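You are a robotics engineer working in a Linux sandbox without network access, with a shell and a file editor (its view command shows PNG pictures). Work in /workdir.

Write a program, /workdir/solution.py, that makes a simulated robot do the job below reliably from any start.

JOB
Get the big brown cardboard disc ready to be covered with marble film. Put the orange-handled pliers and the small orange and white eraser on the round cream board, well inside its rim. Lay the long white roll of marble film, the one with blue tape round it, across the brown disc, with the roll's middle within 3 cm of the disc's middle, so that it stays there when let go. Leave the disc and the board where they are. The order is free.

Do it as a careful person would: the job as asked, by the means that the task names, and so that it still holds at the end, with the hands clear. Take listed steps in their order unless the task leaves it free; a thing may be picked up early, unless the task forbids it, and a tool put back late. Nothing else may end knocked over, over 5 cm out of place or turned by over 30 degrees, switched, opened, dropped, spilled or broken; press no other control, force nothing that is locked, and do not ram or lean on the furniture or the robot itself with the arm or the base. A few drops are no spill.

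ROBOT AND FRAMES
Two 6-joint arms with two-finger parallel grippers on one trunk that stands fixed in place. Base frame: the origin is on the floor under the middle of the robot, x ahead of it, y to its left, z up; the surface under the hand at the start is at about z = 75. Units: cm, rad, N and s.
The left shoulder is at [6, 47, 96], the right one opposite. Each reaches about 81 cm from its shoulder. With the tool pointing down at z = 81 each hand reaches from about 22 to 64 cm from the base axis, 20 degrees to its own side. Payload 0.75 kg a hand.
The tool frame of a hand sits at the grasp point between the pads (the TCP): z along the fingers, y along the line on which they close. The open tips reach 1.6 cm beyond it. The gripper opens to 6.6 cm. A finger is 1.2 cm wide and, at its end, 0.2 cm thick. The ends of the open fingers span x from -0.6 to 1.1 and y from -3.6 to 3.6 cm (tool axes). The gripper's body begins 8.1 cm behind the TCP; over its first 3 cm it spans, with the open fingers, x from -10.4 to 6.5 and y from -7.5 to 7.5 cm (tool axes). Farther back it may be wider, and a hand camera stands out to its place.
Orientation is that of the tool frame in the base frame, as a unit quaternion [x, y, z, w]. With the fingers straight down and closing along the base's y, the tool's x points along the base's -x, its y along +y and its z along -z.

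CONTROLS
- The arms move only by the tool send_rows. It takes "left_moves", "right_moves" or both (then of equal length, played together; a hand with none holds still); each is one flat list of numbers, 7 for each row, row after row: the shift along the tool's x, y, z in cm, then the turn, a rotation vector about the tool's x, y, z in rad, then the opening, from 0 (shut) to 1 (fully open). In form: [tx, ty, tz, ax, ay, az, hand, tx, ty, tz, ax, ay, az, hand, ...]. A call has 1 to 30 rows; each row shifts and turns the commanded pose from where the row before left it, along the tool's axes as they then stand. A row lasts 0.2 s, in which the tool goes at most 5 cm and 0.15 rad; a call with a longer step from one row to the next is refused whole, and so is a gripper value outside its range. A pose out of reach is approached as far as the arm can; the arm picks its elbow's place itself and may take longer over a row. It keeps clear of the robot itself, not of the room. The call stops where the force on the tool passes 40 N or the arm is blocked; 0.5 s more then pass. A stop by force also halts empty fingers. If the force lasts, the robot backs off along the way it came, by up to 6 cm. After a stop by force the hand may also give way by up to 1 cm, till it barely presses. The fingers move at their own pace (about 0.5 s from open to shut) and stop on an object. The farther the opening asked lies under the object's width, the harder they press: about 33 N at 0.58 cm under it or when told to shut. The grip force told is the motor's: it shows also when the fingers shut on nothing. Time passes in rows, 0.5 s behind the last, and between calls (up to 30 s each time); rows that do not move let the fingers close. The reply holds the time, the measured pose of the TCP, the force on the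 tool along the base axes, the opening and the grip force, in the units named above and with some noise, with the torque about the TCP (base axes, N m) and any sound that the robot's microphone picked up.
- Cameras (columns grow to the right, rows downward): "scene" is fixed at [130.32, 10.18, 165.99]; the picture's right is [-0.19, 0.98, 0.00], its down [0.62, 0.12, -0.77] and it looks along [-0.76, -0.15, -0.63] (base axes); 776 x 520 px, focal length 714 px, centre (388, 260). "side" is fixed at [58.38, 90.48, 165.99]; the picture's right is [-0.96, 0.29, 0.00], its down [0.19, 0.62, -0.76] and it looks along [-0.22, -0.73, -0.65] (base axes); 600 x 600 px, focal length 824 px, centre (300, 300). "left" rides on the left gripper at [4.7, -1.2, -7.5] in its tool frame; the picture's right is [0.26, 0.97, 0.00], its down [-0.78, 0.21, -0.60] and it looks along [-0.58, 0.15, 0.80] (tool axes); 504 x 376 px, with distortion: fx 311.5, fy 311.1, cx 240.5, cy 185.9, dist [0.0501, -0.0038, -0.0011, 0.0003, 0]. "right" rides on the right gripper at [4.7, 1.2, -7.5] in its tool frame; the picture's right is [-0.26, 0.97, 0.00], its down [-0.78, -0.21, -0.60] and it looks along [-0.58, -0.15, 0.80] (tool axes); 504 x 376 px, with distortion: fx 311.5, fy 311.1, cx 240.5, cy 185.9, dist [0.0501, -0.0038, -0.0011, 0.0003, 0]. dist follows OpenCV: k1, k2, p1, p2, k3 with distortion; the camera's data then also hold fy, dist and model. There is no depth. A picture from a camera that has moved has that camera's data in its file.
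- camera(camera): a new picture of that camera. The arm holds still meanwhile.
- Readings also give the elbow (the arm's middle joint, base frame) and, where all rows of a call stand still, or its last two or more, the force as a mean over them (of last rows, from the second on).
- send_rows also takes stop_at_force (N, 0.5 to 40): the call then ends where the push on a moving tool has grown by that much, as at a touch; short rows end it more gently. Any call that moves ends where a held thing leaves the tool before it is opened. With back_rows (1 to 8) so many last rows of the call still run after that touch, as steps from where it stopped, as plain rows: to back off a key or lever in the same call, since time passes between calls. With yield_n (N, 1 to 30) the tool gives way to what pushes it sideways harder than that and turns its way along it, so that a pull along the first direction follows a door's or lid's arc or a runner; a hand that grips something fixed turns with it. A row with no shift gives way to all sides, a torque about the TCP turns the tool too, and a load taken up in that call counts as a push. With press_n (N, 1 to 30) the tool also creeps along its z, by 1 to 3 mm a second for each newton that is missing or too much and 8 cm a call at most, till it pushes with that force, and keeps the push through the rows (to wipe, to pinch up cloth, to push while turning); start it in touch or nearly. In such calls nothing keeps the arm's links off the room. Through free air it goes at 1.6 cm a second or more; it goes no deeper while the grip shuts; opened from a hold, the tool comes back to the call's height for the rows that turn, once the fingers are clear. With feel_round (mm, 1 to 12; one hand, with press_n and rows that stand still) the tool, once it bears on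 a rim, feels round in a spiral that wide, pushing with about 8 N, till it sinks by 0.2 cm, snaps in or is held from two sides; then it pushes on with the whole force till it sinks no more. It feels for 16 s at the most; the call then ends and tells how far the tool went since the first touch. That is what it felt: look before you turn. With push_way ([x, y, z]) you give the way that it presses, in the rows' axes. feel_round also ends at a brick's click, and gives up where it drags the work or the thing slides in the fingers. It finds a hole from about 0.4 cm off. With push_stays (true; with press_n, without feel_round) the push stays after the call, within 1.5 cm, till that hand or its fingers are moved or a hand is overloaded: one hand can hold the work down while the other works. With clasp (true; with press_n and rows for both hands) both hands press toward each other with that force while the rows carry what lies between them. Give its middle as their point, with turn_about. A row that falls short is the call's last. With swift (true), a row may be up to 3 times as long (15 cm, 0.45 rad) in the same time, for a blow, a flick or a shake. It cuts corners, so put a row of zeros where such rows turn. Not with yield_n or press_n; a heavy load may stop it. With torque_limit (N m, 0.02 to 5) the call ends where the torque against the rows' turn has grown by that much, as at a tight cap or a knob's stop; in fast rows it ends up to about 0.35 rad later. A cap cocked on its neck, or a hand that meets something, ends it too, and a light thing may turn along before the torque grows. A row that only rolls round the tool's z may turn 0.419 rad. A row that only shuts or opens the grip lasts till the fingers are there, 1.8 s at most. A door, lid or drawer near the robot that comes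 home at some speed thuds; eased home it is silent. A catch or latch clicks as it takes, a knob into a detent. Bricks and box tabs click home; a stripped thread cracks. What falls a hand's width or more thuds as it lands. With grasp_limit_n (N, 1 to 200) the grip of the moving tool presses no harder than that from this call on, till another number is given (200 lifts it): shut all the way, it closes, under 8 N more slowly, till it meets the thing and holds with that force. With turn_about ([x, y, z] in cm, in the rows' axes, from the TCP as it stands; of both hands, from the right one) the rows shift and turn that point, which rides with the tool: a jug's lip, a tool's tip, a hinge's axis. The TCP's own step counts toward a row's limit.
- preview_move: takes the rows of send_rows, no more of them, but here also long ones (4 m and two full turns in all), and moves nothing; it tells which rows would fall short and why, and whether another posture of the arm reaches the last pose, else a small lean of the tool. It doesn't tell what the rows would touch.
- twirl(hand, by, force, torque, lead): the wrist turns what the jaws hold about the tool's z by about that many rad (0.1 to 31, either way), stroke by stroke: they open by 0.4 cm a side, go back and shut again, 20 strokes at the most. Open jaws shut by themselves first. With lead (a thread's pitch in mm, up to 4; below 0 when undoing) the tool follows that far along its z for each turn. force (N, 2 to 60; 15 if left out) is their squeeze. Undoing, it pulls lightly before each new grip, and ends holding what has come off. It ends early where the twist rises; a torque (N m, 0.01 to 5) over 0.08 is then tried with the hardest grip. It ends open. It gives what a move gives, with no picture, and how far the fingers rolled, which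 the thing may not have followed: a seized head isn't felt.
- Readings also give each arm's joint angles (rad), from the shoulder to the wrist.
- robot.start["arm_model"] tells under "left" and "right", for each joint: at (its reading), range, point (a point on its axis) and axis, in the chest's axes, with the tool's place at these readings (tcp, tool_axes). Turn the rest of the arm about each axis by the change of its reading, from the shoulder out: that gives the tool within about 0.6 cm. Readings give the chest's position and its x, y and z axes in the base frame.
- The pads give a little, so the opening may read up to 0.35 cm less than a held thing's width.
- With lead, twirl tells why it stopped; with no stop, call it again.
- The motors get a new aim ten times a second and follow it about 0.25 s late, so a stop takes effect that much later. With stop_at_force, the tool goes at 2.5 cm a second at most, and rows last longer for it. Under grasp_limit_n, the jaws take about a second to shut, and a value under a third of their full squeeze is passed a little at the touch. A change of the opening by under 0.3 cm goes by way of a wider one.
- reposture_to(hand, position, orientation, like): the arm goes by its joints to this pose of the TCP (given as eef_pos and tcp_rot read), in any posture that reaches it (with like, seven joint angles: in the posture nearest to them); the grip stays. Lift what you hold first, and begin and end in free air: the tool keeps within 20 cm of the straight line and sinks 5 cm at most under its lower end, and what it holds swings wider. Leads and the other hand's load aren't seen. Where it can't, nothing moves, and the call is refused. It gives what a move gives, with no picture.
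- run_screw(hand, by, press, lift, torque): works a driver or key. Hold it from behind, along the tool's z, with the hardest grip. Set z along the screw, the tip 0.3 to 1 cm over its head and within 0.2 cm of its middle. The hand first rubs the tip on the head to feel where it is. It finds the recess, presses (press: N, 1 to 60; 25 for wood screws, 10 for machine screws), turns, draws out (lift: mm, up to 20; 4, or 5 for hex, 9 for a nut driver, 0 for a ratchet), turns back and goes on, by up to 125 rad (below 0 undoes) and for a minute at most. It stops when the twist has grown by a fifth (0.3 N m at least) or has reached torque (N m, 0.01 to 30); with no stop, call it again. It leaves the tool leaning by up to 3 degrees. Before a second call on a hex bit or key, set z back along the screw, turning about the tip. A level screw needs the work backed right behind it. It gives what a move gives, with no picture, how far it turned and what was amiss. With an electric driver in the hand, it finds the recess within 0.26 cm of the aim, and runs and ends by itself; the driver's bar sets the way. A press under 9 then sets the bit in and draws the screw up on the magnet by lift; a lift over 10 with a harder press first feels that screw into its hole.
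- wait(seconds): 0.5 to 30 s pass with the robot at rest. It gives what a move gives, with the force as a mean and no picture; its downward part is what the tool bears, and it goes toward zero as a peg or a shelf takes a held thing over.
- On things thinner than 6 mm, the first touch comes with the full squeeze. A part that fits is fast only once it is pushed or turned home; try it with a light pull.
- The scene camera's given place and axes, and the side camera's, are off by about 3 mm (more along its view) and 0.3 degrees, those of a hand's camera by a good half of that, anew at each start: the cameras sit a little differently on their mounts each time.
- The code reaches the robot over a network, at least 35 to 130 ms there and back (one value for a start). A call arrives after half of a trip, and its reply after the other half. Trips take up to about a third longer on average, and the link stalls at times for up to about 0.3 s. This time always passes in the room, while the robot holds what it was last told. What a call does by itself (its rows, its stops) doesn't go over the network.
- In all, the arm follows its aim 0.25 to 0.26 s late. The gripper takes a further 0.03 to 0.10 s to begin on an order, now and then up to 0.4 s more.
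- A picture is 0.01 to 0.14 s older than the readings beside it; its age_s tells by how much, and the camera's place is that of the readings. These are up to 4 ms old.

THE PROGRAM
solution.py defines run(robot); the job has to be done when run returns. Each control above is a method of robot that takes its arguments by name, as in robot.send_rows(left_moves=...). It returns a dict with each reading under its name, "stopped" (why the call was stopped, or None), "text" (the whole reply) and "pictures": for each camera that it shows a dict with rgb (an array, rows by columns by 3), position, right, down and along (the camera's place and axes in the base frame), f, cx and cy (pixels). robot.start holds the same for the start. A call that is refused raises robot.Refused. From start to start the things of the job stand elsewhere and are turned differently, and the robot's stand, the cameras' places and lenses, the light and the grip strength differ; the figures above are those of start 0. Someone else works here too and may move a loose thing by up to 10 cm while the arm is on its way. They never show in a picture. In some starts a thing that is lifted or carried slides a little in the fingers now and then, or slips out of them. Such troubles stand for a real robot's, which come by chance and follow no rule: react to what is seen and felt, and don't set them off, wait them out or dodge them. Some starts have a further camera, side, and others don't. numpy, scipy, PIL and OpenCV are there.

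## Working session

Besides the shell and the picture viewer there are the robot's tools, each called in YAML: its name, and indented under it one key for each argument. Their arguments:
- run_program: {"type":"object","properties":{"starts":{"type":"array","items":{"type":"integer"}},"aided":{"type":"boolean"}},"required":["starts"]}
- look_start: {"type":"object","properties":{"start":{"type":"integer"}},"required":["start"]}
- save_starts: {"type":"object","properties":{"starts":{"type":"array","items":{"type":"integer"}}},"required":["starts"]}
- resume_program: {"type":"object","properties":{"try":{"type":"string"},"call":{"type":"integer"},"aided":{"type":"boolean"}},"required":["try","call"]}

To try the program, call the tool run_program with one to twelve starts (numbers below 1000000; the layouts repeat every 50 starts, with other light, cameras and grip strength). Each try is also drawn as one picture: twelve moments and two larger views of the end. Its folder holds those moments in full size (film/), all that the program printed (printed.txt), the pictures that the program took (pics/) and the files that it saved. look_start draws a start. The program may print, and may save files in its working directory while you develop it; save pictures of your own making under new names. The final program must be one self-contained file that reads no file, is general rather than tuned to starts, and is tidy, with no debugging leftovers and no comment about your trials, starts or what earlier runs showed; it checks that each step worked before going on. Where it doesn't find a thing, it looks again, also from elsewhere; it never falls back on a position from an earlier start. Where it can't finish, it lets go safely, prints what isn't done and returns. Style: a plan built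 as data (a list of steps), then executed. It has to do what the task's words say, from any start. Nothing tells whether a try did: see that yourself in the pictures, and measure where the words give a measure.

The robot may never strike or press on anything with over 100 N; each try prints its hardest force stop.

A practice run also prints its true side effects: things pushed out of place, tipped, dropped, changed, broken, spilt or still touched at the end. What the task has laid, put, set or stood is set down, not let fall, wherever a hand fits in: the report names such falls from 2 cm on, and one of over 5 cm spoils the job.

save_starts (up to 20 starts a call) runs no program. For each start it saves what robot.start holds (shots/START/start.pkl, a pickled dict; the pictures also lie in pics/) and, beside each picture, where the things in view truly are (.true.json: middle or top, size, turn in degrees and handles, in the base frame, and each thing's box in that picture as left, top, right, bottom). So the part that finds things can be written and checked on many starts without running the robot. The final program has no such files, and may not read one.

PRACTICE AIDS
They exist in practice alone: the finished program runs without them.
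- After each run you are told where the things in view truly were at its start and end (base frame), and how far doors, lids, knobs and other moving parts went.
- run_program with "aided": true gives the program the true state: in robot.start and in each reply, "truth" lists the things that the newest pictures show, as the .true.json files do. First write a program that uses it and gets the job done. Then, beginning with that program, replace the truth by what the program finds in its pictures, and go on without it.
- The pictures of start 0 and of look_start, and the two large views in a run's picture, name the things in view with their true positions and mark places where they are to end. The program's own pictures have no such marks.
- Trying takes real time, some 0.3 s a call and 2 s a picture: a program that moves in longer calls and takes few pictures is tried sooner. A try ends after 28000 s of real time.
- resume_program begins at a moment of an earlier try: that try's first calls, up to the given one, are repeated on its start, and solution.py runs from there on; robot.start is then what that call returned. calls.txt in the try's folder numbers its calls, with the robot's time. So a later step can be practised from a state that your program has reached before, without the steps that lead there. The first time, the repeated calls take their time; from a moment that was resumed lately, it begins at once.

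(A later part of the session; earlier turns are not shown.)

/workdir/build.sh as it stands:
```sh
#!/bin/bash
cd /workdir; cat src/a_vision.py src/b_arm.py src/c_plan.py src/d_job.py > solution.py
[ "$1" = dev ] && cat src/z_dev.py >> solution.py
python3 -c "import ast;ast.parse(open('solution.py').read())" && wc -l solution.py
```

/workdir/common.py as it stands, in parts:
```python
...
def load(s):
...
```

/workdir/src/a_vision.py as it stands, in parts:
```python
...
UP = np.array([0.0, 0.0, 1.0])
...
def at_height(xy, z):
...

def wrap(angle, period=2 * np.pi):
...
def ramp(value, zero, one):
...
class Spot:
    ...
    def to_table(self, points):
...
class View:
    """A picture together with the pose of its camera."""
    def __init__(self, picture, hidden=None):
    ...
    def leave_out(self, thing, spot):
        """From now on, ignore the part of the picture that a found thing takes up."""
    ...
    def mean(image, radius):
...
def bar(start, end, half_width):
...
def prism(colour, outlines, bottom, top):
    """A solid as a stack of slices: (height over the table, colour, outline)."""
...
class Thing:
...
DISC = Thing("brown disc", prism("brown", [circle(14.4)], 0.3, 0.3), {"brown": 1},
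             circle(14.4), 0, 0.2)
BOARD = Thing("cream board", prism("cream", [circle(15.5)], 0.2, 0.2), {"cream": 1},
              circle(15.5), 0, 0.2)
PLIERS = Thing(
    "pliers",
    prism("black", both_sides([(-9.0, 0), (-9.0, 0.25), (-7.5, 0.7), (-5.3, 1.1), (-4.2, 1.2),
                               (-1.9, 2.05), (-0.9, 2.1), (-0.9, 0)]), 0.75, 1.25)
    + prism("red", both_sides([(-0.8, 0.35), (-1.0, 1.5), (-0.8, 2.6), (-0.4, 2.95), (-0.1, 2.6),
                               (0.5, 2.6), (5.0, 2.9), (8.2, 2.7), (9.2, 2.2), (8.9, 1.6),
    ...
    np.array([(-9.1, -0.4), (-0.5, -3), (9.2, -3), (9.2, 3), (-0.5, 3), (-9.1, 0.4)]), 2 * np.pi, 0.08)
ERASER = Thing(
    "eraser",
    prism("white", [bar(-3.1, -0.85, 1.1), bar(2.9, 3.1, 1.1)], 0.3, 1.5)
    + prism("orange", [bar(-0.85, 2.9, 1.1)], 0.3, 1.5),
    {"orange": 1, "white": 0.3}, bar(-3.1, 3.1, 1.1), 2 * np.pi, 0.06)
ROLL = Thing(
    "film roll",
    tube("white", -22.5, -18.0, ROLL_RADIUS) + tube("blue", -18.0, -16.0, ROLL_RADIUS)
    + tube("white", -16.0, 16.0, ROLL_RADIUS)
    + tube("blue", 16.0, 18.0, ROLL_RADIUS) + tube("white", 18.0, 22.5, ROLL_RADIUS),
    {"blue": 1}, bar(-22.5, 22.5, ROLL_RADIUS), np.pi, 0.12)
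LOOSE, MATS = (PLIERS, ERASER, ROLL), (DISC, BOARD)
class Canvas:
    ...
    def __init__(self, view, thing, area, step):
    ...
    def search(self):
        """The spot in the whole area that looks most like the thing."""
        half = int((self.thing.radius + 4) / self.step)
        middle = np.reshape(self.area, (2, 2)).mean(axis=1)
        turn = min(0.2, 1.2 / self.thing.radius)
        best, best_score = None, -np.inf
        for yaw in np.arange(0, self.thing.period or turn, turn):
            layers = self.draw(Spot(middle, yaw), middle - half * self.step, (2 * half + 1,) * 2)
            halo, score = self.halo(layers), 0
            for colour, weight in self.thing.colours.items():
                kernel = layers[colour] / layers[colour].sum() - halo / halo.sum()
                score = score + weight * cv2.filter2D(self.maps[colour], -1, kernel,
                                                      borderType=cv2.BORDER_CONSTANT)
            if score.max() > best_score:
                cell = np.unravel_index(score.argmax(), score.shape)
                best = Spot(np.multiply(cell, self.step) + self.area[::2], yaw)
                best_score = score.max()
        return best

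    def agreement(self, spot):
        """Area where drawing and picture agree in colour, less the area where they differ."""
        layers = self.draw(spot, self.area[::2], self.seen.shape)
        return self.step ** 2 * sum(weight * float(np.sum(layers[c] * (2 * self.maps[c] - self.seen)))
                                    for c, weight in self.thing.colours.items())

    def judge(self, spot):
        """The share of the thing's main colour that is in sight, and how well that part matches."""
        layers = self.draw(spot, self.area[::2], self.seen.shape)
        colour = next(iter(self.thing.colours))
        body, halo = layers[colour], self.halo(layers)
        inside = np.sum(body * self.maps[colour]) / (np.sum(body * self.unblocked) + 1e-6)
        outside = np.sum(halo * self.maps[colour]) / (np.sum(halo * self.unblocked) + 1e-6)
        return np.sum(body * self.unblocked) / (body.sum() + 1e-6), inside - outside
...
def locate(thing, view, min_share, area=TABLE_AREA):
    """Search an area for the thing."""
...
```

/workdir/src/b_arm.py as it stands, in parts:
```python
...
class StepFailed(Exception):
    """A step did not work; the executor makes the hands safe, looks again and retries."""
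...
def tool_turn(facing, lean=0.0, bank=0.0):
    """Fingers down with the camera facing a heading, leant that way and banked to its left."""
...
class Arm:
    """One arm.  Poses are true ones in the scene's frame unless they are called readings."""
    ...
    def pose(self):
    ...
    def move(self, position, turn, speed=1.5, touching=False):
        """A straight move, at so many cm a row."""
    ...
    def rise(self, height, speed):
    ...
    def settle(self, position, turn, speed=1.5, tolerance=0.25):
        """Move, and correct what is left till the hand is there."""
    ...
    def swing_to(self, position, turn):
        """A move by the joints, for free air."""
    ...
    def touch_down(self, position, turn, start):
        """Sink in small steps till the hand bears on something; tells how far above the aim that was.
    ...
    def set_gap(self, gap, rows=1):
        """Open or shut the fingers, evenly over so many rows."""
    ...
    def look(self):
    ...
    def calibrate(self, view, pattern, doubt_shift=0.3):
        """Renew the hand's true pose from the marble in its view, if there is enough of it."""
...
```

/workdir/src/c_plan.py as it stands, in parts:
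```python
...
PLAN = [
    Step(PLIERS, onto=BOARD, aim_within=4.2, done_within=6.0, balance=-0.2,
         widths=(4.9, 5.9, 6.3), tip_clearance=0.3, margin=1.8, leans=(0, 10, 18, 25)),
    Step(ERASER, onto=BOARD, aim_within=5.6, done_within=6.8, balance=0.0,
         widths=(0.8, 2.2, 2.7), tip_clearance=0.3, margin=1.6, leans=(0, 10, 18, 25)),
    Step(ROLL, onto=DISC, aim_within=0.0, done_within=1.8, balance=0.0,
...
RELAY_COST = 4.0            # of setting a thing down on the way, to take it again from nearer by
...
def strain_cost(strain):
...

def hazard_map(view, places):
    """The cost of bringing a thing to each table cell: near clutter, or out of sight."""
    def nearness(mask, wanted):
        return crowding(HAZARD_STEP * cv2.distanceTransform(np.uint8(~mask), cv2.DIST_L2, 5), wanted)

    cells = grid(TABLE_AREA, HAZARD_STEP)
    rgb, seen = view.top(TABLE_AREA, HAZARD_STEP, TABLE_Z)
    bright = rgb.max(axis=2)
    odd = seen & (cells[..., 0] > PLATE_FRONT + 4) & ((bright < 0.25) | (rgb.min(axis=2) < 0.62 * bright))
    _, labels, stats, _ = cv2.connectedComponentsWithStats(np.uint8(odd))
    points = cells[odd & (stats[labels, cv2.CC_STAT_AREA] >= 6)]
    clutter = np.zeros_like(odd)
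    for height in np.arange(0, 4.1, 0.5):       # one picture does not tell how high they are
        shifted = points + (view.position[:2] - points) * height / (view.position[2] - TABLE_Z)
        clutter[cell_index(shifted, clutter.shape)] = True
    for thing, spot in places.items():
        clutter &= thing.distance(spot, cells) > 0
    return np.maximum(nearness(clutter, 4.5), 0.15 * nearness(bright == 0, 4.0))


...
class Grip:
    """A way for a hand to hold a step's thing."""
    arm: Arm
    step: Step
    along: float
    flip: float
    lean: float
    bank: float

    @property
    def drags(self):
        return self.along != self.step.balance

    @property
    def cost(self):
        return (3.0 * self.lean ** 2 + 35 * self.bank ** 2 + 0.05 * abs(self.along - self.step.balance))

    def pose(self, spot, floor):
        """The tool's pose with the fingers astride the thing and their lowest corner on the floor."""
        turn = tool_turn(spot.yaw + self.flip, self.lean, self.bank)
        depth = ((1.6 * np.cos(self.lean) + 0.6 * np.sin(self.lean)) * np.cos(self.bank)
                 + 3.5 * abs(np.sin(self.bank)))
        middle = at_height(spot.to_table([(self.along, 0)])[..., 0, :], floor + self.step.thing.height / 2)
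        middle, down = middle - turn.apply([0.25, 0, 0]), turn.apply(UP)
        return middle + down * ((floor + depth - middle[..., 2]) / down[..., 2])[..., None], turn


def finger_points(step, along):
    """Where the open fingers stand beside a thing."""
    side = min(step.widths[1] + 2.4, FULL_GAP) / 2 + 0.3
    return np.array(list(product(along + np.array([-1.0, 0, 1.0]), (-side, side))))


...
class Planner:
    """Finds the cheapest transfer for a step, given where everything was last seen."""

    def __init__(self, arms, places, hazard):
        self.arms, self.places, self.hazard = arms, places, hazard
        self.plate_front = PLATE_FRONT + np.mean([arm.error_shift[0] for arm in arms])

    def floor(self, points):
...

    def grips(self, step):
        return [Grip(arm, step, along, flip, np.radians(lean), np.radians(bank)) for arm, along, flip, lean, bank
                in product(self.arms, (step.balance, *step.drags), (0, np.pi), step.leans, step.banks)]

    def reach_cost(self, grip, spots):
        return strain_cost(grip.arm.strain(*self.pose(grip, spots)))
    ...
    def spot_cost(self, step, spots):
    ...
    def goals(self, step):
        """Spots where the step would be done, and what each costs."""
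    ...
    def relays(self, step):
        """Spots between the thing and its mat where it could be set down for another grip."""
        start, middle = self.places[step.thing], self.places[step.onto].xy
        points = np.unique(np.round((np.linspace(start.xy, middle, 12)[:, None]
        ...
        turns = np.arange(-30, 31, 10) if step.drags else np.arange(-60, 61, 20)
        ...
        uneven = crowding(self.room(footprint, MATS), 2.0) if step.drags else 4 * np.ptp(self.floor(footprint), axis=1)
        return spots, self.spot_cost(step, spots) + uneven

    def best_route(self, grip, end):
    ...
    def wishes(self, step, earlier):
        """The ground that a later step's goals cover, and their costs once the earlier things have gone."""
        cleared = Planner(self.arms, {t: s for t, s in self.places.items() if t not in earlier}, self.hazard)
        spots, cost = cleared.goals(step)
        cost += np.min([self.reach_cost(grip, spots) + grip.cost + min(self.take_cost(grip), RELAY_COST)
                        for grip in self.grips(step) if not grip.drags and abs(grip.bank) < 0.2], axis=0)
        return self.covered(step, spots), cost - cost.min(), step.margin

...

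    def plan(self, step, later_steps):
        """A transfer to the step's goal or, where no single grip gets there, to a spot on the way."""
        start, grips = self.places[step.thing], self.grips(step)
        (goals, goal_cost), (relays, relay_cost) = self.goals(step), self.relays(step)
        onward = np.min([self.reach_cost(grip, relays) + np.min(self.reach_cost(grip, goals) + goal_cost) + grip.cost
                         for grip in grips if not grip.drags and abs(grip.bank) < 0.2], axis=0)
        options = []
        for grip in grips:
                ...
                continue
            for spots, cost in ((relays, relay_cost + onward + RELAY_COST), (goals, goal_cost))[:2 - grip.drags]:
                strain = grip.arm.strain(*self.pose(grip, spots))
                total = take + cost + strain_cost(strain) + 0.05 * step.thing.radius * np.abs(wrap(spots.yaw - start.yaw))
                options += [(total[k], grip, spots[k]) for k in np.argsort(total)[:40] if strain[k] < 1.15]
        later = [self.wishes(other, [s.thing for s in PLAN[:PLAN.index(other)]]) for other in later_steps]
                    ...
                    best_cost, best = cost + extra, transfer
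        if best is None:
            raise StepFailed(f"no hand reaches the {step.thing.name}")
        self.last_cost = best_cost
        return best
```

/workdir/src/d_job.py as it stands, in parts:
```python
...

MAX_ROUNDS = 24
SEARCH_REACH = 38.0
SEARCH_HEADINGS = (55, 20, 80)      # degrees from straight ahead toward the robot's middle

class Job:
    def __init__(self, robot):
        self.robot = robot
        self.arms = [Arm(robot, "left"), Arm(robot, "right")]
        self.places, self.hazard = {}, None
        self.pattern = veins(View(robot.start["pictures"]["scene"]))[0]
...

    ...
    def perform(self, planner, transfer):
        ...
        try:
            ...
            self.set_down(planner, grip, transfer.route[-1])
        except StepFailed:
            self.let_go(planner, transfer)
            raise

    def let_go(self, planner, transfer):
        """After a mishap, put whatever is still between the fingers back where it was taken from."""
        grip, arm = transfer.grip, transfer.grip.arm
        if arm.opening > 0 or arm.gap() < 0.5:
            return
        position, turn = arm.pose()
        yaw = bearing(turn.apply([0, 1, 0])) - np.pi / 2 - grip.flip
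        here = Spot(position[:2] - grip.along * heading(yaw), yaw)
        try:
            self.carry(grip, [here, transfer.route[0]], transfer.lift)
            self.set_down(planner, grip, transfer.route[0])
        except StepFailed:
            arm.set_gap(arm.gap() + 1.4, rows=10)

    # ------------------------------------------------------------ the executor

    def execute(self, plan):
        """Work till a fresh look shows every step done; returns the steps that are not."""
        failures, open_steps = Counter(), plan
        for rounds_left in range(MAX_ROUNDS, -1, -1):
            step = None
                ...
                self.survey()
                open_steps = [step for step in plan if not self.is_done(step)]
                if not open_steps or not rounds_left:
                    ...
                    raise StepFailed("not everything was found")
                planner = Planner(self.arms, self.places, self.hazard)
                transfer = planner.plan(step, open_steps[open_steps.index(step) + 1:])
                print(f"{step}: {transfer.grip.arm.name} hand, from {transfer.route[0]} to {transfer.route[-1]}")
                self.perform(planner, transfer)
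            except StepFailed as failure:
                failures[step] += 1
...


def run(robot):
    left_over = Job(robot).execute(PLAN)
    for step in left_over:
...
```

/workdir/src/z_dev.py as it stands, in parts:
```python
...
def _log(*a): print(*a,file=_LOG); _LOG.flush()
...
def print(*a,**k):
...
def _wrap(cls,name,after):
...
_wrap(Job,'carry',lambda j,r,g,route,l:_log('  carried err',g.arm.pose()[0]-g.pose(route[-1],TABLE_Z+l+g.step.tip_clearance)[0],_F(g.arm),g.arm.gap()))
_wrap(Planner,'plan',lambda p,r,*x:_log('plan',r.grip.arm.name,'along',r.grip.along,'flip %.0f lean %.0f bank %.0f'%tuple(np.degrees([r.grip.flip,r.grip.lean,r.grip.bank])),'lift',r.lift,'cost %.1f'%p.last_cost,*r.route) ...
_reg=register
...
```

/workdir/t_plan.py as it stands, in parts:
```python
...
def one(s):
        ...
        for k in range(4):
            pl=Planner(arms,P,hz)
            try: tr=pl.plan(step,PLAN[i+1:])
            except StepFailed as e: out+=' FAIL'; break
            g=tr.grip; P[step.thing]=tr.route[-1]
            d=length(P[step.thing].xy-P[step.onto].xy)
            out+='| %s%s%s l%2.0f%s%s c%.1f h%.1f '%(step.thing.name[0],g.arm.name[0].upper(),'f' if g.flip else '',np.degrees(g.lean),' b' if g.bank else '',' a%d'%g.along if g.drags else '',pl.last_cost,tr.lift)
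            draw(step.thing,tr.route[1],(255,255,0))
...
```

```bash
cd /workdir && python3 - <<'EOF'
import re
def sub(f,a,b):
    s=open(f).read(); assert s.count(a)==1,(f,a,s.count(a)); open(f,'w').write(s.replace(a,b))
A,B,C,D='src/a_vision.py','src/b_arm.py','src/c_plan.py','src/d_job.py'
sub(A,'''ERASER = Thing(
    "eraser",
    prism("white", [bar(-3.1, -0.85, 1.1), bar(2.9, 3.1, 1.1)], 0.3, 1.5)
    + prism("orange", [bar(-0.85, 2.9, 1.1)], 0.3, 1.5),
    {"orange": 1, "white": 0.3}, bar(-3.1, 3.1, 1.1), 2 * np.pi, 0.06)
''','''ERASER = Thing(      # known by its sleeve; the white rubber may stick out at either end
    "eraser",
    prism("white", [bar(-2.1, -1.87, 1.1), bar(1.87, 2.1, 1.1)], 0.3, 1.5)
    + prism("orange", [bar(-1.87, 1.87, 1.1)], 0.3, 1.5),
    {"orange": 1}, bar(-4.1, 4.1, 1.1), np.pi, 0.06)
''')
sub(C,'aim_within=5.6, done_within=6.8','aim_within=5.2, done_within=6.0')
sub(C,'''    bank: float

    @property
    def drags''','''    bank: float
    failures: int = 0

    @property
    def drags''')
sub(C,'''        return (3.0 * self.lean ** 2 + 35 * self.bank ** 2 + 0.05 * abs(self.along - self.step.balance))
''','''        return (3.0 * self.lean ** 2 + 35 * self.bank ** 2 + 0.05 * abs(self.along - self.step.balance)
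                + 0.5 * self.failures ** 3)
''')
sub(C,'''def finger_points(step, along):''','''def all_grips(step, arms):
    ways = product(arms, (step.balance, *step.drags), (0, np.pi), np.radians(step.leans), np.radians(step.banks))
    return [Grip(arm, step, along, flip, lean, bank) for arm, along, flip, lean, bank in ways]


def finger_points(step, along):''')
sub(C,'''    def __init__(self, arms, places, hazard):
        self.arms, self.places, self.hazard = arms, places, hazard
''','''    def __init__(self, arms, grips, places, hazard):
        self.arms, self.grips, self.places, self.hazard = arms, grips, places, hazard
''')
sub(C,'''    def grips(self, step):
        return [Grip(arm, step, along, flip, np.radians(lean), np.radians(bank)) for arm, along, flip, lean, bank
                in product(self.arms, (step.balance, *step.drags), (0, np.pi), step.leans, step.banks)]

''','')
sub(C,'Planner(self.arms, {t: s','Planner(self.arms, self.grips, {t: s')
sub(C,'for grip in self.grips(step) if','for grip in self.grips[step] if')
sub(C,'self.places[step.thing], self.grips(step)','self.places[step.thing], self.grips[step]')
sub(C,'''                total = take + cost + strain_cost(strain) + 0.05 * step.thing.radius * np.abs(wrap(spots.yaw - start.yaw))
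''','''                swing = np.abs(wrap(spots.yaw - start.yaw))
                total = take + cost + strain_cost(strain) + 0.04 * step.thing.radius * swing * (1 + swing)
''')
sub(C,'''        return spots, self.spot_cost(step, spots) + uneven
''','''        cramped = 1.5 * ramp(spots.xy[:, 0] - self.plate_front, 16, 8)
        return spots, self.spot_cost(step, spots) + uneven + cramped
''')
sub(C,'''        if best is None:
            raise StepFailed(f"no hand reaches the {step.thing.name}")
        self.last_cost = best_cost
        return best
''','''        return best

    def rake(self, step):
        """For a thing too near the base plate: an arm, and its pose with the fingertips behind the thing."""
        spot = self.places[step.thing]
        edge = spot.to_table(step.thing.footprint)
        behind = np.array([edge[np.abs(edge[:, 1] - spot.xy[1]) < 3.0, 0].min() - 1.7, spot.xy[1]])
        position = at_height(behind, self.floor(behind) + 1.8)
        options = [(arm.strain(position, turn), arm, turn) for arm in self.arms
                   for lean in np.radians([15, 22, 29]) for turn in (tool_turn(0, -lean), tool_turn(np.pi, lean))]
        strain, arm, turn = min(options, key=lambda option: option[0])
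        if strain > 1.15 or spot.xy[0] > self.plate_front + 11:
            raise StepFailed(f"no hand reaches the {step.thing.name}")
        return arm, position, turn
''')
sub(D,'''    def __init__(self, robot):
        self.robot = robot
        self.arms = [Arm(robot, "left"), Arm(robot, "right")]
''','''    def __init__(self, robot, plan):
        self.robot, self.plan = robot, plan
        self.arms = [Arm(robot, "left"), Arm(robot, "right")]
        self.grips = {step: all_grips(step, self.arms) for step in plan}
''')
sub(D,'''        except StepFailed:
            self.let_go(planner, transfer)
            raise
''','''        except StepFailed:
            grip.failures += 1
            self.let_go(planner, transfer)
            raise

    def rake_out(self, planner, step):
        """Draw a thing away from the base plate with the half-open fingers."""
        arm, position, turn = planner.rake(step)
        back = -turn.apply(UP)
        arm.set_gap(2.0)
        arm.swing_to(position + (4.0, 0, 0) + 15.0 * back, turn)
        arm.calibrate(arm.look(), self.pattern)
        arm.settle(position + 4.0 * back, turn, 0.8)
        arm.touch_down(position, turn, 1.9)
        arm.rise(0.45, 1.0)
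        arm.move(arm.pose()[0] + (RAKE_LENGTH, 0, 0), turn, 0.4)
        arm.move(arm.pose()[0] - (1.0, 0, 0), turn, 0.4)
''')
sub(D,'MAX_ROUNDS = 24\n','MAX_ROUNDS = 24\nRAKE_LENGTH = 7.0\n')
sub(D,'''    def execute(self, plan):
        """Work till a fresh look shows every step done; returns the steps that are not."""
        failures, open_steps = Counter(), plan
''','''    def work_on(self, step, later_steps):
        planner = Planner(self.arms, self.grips, self.places, self.hazard)
        transfer = planner.plan(step, later_steps)
        if transfer:
            print(f"{step}: {transfer.grip.arm.name} hand, from {transfer.route[0]} to {transfer.route[-1]}")
            self.perform(planner, transfer)
        else:
            print(f"{step}: no grip reaches it at {self.places[step.thing]}")
            self.rake_out(planner, step)

    def execute(self):
        """Work till a fresh look shows every step done; returns the steps that are not."""
        failures, open_steps = Counter(), self.plan
''')
sub(D,'for step in plan if not self.is_done','for step in self.plan if not self.is_done')
sub(D,'''                planner = Planner(self.arms, self.places, self.hazard)
                transfer = planner.plan(step, open_steps[open_steps.index(step) + 1:])
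                print(f"{step}: {transfer.grip.arm.name} hand, from {transfer.route[0]} to {transfer.route[-1]}")
                self.perform(planner, transfer)
''','''                self.work_on(step, open_steps[open_steps.index(step) + 1:])
''')
sub(D,'Job(robot).execute(PLAN)','Job(robot, PLAN).execute()')
sub('src/z_dev.py',"_wrap(Planner,'plan',lambda p,r,*x:_log(","_wrap(Planner,'plan',lambda p,r,*x:r and _log(")
sub('src/z_dev.py',"'cost %.1f'%p.last_cost,","")
sub('t_plan.py',"pl=Planner(arms,P,hz)","pl=Planner(arms,{q:all_grips(q,arms) for q in PLAN},P,hz)")
sub('t_plan.py',"            g=tr.grip;","            if tr is None: out+=' NONE'; break\n            g=tr.grip;")
sub('t_plan.py',"pl.last_cost","np.degrees(abs(wrap(tr.route[-1].yaw-tr.route[0].yaw)))")
sub('t_plan.py',"c%.1f","t%.0f")
EOF
cat > t_vis.py <<'EOF'
import sys
exec(open('src/a_vision.py').read())
from common import load
from multiprocessing import Pool
N={PLIERS:'pliers',ERASER:'eraser',ROLL:'taped marble film roll',DISC:'cardboard disc',BOARD:'cream board disc'}
def one(s):
    st,T=load(s); v=View(st['pictures']['scene']); P={}
    for group in (LOOSE,MATS):
        for t in group: P[t]=locate(t,v,0.35)
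        for t in group:
            if P[t]: v.leave_out(t,P[t])
    off=P[DISC].xy-T[N[DISC]]['centre'][:2]
    return [[*(P[t].xy-T[N[t]]['centre'][:2]-off),np.degrees(wrap(P[t].yaw-np.radians(T[N[t]]['yaw']),np.pi)),P[t].match] if P[t] else [np.nan]*4 for t in N]
with Pool(4) as p: R=np.array(p.map(one,range(40)))
np.set_printoptions(precision=2,suppress=True)
for k,t in enumerate(N): print(t.name,'mean',R[:,k].mean(0),'min',R[:,k].min(0),'max',R[:,k].max(0))
EOF
python3 t_vis.py; nproc; time python3 t_plan.py 0 20
```

```text
pliers mean [ 0.79 -0.41  0.59  0.95] min [-0.02 -0.86 -0.23  0.92] max [1.02 0.05 1.53 0.97]
eraser mean [-0.09  0.91  1.16  0.81] min [-0.52  0.59 -6.4   0.69] max [0.35 1.36 6.38 0.9 ]
film roll mean [-0.03 -0.12 -0.03  0.83] min [-0.38 -0.49 -0.49  0.68] max [0.47 0.61 0.63 0.88]
brown disc mean [ 0.    0.   14.77  0.91] min [  0.     0.   -89.87   0.8 ] max [ 0.    0.   90.    0.96]
cream board mean [-0.18 -0.2   5.75  0.9 ] min [ -0.5   -0.94 -89.94   0.69] max [ 0.23  0.58 89.77  0.96]
2
 0 | pR l10 t20 h3.2 | pLf l 0 t4 h1.9 d2.1 | eR l25 t20 h1.9 | eL l 0 t3 h1.9 d5.2 | fR l29 b t2 h1.9 d0.0 18s
 1 | pR l10 t30 h3.2 d4.2 | eR l10 t0 h1.9 | eLf l18 t47 h3.2 d4.5 | fR l20 b a-18 t10 h1.9 | fR l10 t10 h1.9 | fR l 0 t0 h1.9 | fR l 0 t0 h1.9 40s
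 2 | pR l25 t0 h3.2 | pLf l 0 t0 h1.9 d2.1 | eR l10 t29 h3.2 d5.2 | fR l10 a-18 t0 h1.9 | fR l10 t22 h1.9 d0.0 22s
 3 | pR l18 t0 h3.2 | pLf l10 t30 h1.9 d2.8 | eLf l18 t30 h3.2 d5.2 | fR l29 b t2 h1.9 d0.0 14s
 4 | pR l25 t15 h3.2 d2.8 | eR l25 t17 h1.9 d5.2 | fR l20 b a-18 t10 h1.9 | fR l20 t4 h3.2 d0.0 15s
 5 | pR l25 t0 h3.2 d3.5 | eR l25 t16 h1.9 d5.2 | fR l29 b t14 h1.9 d0.0 8s
 6 | pR l25 t31 h3.2 d3.5 | eLf l25 t32 h3.2 d4.5 | fLf l29 b t10 h1.9 d0.0 7s
 7 | pR l25 t0 h3.2 | pLf l 0 t1 h1.9 d1.4 | eLf l25 t3 h1.9 d5.2 | fLf l29 b t10 h1.9 d0.0 14s
 8 | pLf l25 t0 h3.2 | pL l 0 t16 h1.9 d2.1 | eLf l18 t32 h3.2 d5.2 | fLf l20 b a18 t0 h1.9 | fLf l29 b t2 h1.9 d0.0 23s
 9 | pR l18 t0 h3.2 | pLf l 0 t15 h1.9 d2.1 | eR l18 t20 h1.9 | eLf l18 t10 h3.2 d5.2 | fR l29 t6 h1.9 d0.0 16s
10 | pR l10 t31 h3.2 d4.2 | eR l18 t20 h1.9 | eLf l 0 t8 h3.2 d4.5 | fR l20 b a-18 t0 h1.9 | fR l10 t6 h1.9 d0.0 14s
11 | pLf l25 t0 h3.2 | pL l 0 t1 h1.9 d2.1 | eLf l18 t12 h1.9 d5.2 | fLf l10 b a18 t10 h1.9 | fLf l29 b t12 h1.9 d0.0 16s
12 | pR l18 t0 h3.2 | pLf l 0 t15 h1.9 d4.2 | eR l18 t27 h1.9 d5.2 | fR l20 t14 h1.9 d0.0 20s
13 | pR l25 t0 h3.2 d3.5 | eR l25 t19 h1.9 d5.2 | fR l10 a-13 t10 h1.9 | fR l10 t10 h1.9 | fRf l 0 t0 h1.9 | fRf l 0 t0 h1.9 29s
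14 | pR l25 t1 h3.2 d3.5 | eR l25 t0 h1.9 | eLf l 0 t0 h1.9 d4.5 | fLf l29 b t10 h1.9 d0.0 9s
15 | pLf l25 t0 h3.2 d2.1 | eLf l18 t15 h3.2 d5.2 | fR l29 b t10 h1.9 d0.0 14s
16 | pR l25 t1 h3.2 d3.5 | eR l25 t15 h1.9 d5.2 | fR l20 b a-18 t0 h1.9 | fR l20 b t14 h1.9 d0.0 13s
17 | pR l18 t1 h3.2 d2.1 | eR l25 t17 h1.9 d5.2 | fR l10 b a-18 t0 h1.9 | fR l20 t18 h1.9 d0.0 12s
18 | pR l10 t20 h3.2 | pL l 0 t5 h1.9 d1.4 | eR l18 t40 h1.9 | eL l 0 t25 h1.9 d5.2 | fR l29 b a-18 t10 h1.9 | fR l29 t8 h1.9 d0.0 20s
19 | pR l10 t0 h3.2 | pLf l 0 t0 h1.9 d2.1 | eR l10 t40 h1.9 | eL l 0 t24 h1.9 d5.2 | fR l29 b t10 h1.9 d0.0 8s
real	1m52.083s
user	3m30.738s
sys	0m2.356s
```

```bash
cd /workdir && cat > ed.py <<'EOF'
def sub(f,a,b):
    s=open(f).read(); assert s.count(a)==1,(f,a,s.count(a)); open(f,'w').write(s.replace(a,b))
A,B,C,D,Z='src/a_vision.py','src/b_arm.py','src/c_plan.py','src/d_job.py','src/z_dev.py'
EOF
python3 - <<'EOF'
from ed import *
sub(A,'bar(-2.1, -1.87, 1.1), bar(1.87, 2.1, 1.1)','bar(-4.1, -1.87, 1.1), bar(1.87, 4.1, 1.1)')
sub(A,'{"orange": 1}, bar','{"orange": 1, "white": 0.3}, bar')
sub(C,'''def hazard_map(''','''def swing_cost(thing, angle):
    angle = np.abs(wrap(angle))
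    return 0.04 * thing.radius * angle * (1 + angle)


def hazard_map(''')
sub(C,'''    def plan(self, step, later_steps):
        """A transfer to the step's goal or, where no single grip gets there, to a spot on the way."""
''','''    def onward_cost(self, grip, relays, goals, goal_cost):
        """The cost of finishing with this grip from each of the spots on the way."""
        yaws, which = np.unique(relays.yaw, return_inverse=True)
        finish = self.reach_cost(grip, goals) + goal_cost + swing_cost(grip.step.thing, goals.yaw - yaws[:, None])
        return grip.cost + self.reach_cost(grip, relays) + finish.min(axis=1)[which]

    def plan(self, step, later_steps, moves_made):
        """A transfer to the step's goal or, where no single grip gets there, to a spot on the way."""
''')
sub(C,'''        onward = np.min([self.reach_cost(grip, relays) + np.min(self.reach_cost(grip, goals) + goal_cost) + grip.cost
                         for grip in grips if not grip.drags and abs(grip.bank) < 0.2], axis=0)
''','''        relay_cost += RELAY_COST * (1 + moves_made ** 2) + np.min(
            [self.onward_cost(grip, relays, goals, goal_cost) for grip in grips if grip.plain], axis=0)
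''')
sub(C,'((relays, relay_cost + onward + RELAY_COST), (goals, goal_cost))','((relays, relay_cost), (goals, goal_cost))')
sub(C,'''                swing = np.abs(wrap(spots.yaw - start.yaw))
                total = take + cost + strain_cost(strain) + 0.04 * step.thing.radius * swing * (1 + swing)
''','''                total = take + cost + strain_cost(strain) + swing_cost(step.thing, spots.yaw - start.yaw)
''')
sub(C,'if not grip.drags and abs(grip.bank) < 0.2], axis=0)','if grip.plain], axis=0)')
sub(C,'''    @property
    def cost(self):''','''    @property
    def plain(self):
        return not self.drags and abs(self.bank) < 0.2

    @property
    def cost(self):''')
sub(D,'planner.plan(step, later_steps)','planner.plan(step, later_steps, self.moves[step])')
sub(D,'''            self.perform(planner, transfer)
''','''            self.perform(planner, transfer)
            self.moves[step] += 1
''')
sub(D,'self.places, self.hazard = {}, None','self.places, self.hazard, self.moves = {}, None, Counter()')
sub('t_plan.py','PLAN[i+1:])','PLAN[i+1:],k)')
sub('t_plan.py','Pool(4)','Pool(2)')
EOF
python3 t_vis.py; time python3 t_plan.py 0 40
```

```text
pliers mean [ 0.79 -0.41  0.59  0.95] min [-0.02 -0.86 -0.23  0.92] max [1.02 0.05 1.53 0.97]
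eraser mean [-0.12  0.89 -0.14  0.89] min [-0.52  0.65 -4.84  0.76] max [0.35 1.22 3.46 0.95]
film roll mean [-0.03 -0.12 -0.03  0.83] min [-0.38 -0.49 -0.49  0.68] max [0.47 0.61 0.63 0.88]
brown disc mean [ 0.    0.   14.77  0.91] min [  0.     0.   -89.87   0.8 ] max [ 0.    0.   90.    0.96]
cream board mean [-0.18 -0.2   5.75  0.9 ] min [ -0.5   -0.94 -89.94   0.69] max [ 0.23  0.58 89.77  0.96]
 0 | pR l10 t20 h3.2 | pLf l 0 t4 h1.9 d2.1 | eR l25 t20 h1.9 | eL l 0 t3 h1.9 d5.2 | fR l29 b t2 h1.9 d0.0 8s
 1 | pR l10 t30 h3.2 d4.2 | eR l10 t20 h1.9 | eLf l18 t25 h3.2 d4.5 | fR l20 b a-18 t0 h1.9 | fR l20 t2 h1.9 d0.0 8s
 2 | pR l25 t0 h3.2 | pLf l 0 t0 h1.9 d2.1 | eR l10 t31 h3.2 d5.2 | fR l20 b t22 h1.9 d0.0 8s
 3 | pR l18 t0 h3.2 | pLf l10 t30 h1.9 d2.8 | eR l18 t20 h1.9 | eLf l10 t10 h3.2 d5.2 | fR l29 b t2 h1.9 d0.0 8s
 4 | pR l25 t15 h3.2 d2.8 | eR l25 t15 h1.9 d5.2 | fR l20 b a-18 t10 h1.9 | fR l20 t4 h3.2 d0.0 7s
 5 | pR l25 t0 h3.2 d3.5 | eR l25 t15 h1.9 d5.2 | fR l29 b t14 h1.9 d0.0 4s
 6 | pR l25 t31 h3.2 d3.5 | eLf l25 t31 h3.2 d4.5 | fLf l29 b t10 h1.9 d0.0 4s
 7 | pR l25 t0 h3.2 | pLf l 0 t1 h1.9 d1.4 | eLf l25 t1 h1.9 d5.2 | fLf l29 b t10 h1.9 d0.0 6s
 8 | pLf l25 t0 h3.2 | pL l 0 t16 h1.9 d2.1 | eLf l18 t32 h3.2 d5.2 | fLf l20 b a18 t0 h1.9 | fLf l29 b t2 h1.9 d0.0 11s
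 9 | pR l18 t0 h3.2 | pLf l 0 t15 h1.9 d2.1 | eR l18 t20 h1.9 | eLf l18 t10 h3.2 d5.2 | fR l29 t6 h1.9 d0.0 8s
10 | pR l10 t31 h3.2 d4.2 | eR l18 t20 h1.9 | eLf l 0 t10 h3.2 d4.5 | fR l20 b a-18 t0 h1.9 | fR l10 t6 h1.9 d0.0 7s
11 | pLf l25 t0 h3.2 | pL l 0 t1 h1.9 d2.1 | eLf l18 t10 h1.9 d5.2 | fLf l10 b a18 t10 h1.9 | fLf l29 b t12 h1.9 d0.0 8s
12 | pR l18 t0 h3.2 | pLf l 0 t15 h1.9 d4.2 | eR l18 t29 h1.9 d5.2 | fR l20 t14 h1.9 d0.0 10s
13 | pR l25 t0 h3.2 d3.5 | eR l25 t17 h1.9 d5.2 | fR l10 a-13 t20 h1.9 | fRf l 0 t0 h1.9 | fRf l 0 t2 h3.2 d0.0 16s
14 | pR l25 t1 h3.2 d3.5 | eR l25 t0 h1.9 | eLf l 0 t1 h1.9 d4.5 | fLf l29 b t10 h1.9 d0.0 5s
15 | pLf l25 t0 h3.2 d2.1 | eLf l18 t14 h3.2 d5.2 | fR l29 b t10 h1.9 d0.0 7s
16 | pR l25 t1 h3.2 d3.5 | eR l25 t15 h1.9 d5.2 | fR l20 b a-18 t0 h1.9 | fR l20 b t14 h1.9 d0.0 6s
17 | pR l18 t1 h3.2 d2.1 | eR l25 t13 h1.9 d5.2 | fR l10 b a-18 t0 h1.9 | fR l20 t18 h1.9 d0.0 7s
18 | pR l10 t0 h3.2 | pLf l 0 t0 h1.9 d1.4 | eR l25 t40 h1.9 | eL l 0 t40 h1.9 d5.2 | fR l29 b a-18 t10 h1.9 | fR l29 t8 h1.9 d0.0 10s
19 | pR l10 t0 h3.2 | pLf l 0 t0 h1.9 d2.1 | eR l10 t40 h1.9 | eL l 0 t24 h1.9 d5.2 | fR l29 b t10 h1.9 d0.0 7s
20 | pR l10 t20 h3.2 | pL l 0 t5 h1.9 d1.4 | eR l25 t20 h1.9 | eL l 0 t6 h1.9 d5.2 | fR l29 b t6 h1.9 d0.0 7s
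21 | pR l10 t20 h3.2 | pLf l10 t4 h1.9 d1.4 | eLf l25 t16 h1.9 d5.2 | fR l20 b a-18 t10 h1.9 | fR l29 b t0 h1.9 d0.0 8s
22 | pR l 0 t40 h3.2 | pLf l10 t19 h1.9 d2.1 | eR l 0 t60 h1.9 | eLf l25 t2 h3.2 d5.2 | fR l20 t55 h1.9 d0.0 8s
23 | pR l25 t16 h3.2 d2.8 | eR l25 t30 h1.9 d5.2 | fLf l29 b a18 t0 h1.9 | fR l20 b t18 h1.9 d0.0 9s
24 | pR l25 t1 h3.2 d2.8 | eR l25 t15 h1.9 d5.2 | fR l10 t18 h3.2 d0.0 6s
25 | pR l25 t0 h3.2 d2.8 | eR l25 t15 h1.9 d5.2 | fR l29 b t6 h1.9 d0.0 4s
26 | pR l25 t14 h3.2 d2.8 | eR l18 t0 h1.9 | eLf l10 t0 h1.9 d5.2 | fR l20 b a-18 t10 h1.9 | fR l20 b t8 h1.9 d0.0 8s
27 | pR l25 t0 h3.2 d4.2 | eR l25 t29 h1.9 d5.2 | fLf l20 b a18 t0 h1.9 | fR l29 b t10 h1.9 d0.0 9s
28 | pR l10 t45 h3.2 d4.2 | eR l18 t40 h1.9 | eLf l10 t8 h3.2 d3.8 | fR l29 b t18 h1.9 d0.0 7s
29 | pR l25 t31 h3.2 d4.2 | eLf l25 t26 h3.2 d4.5 | fR l29 b t6 h1.9 d0.0 9s
30 | pR l25 t1 h3.2 d3.5 | eR l25 t15 h1.9 d5.2 | fR l29 b t14 h1.9 d0.0 4s
31 | pR l10 t20 h3.2 | pL l 0 t4 h1.9 d1.4 | eLf l25 t11 h1.9 d5.2 | fR l29 b t2 h1.9 d0.0 7s
32 | pLf l25 t0 h3.2 | pL l 0 t16 h1.9 d2.1 | eLf l18 t16 h3.2 d5.2 | fLf l29 t10 h1.9 d0.0 8s
33 | pR l18 t1 h3.2 d2.1 | eR l25 t31 h1.9 d5.2 | fR l20 t3 h1.9 d0.0 6s
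34 | pLf l25 t0 h3.2 d1.4 | eLf l18 t2 h1.9 d5.2 | fLf l29 b t18 h1.9 d0.0 5s
35 | pLf l25 t1 h3.2 d1.4 | eLf l25 t0 h1.9 d5.2 | fLf l29 b t10 h3.2 d0.0 5s
36 | pR l25 t1 h3.2 d2.1 | eR l25 t15 h1.9 d5.2 | fR l20 b t18 h1.9 d0.0 4s
37 | pLf l25 t13 h3.2 d2.1 | eLf l18 t20 h1.9 | eLf l 0 t14 h3.2 d5.2 | fLf l29 b t2 h1.9 d0.0 9s
38 | pR l25 t0 h3.2 d2.1 | eR l25 t15 h1.9 d5.2 | fR l29 b t10 h1.9 d0.0 4s
39 | pR l25 t1 h3.2 d2.8 | eR l25 t16 h1.9 d5.2 | fR l29 b t30 h1.9 d0.0 4s
real	3m11.027s
user	6m11.216s
sys	0m3.877s
```

```bash
cd /workdir && ./build.sh dev
```

```text
1177 solution.py
```

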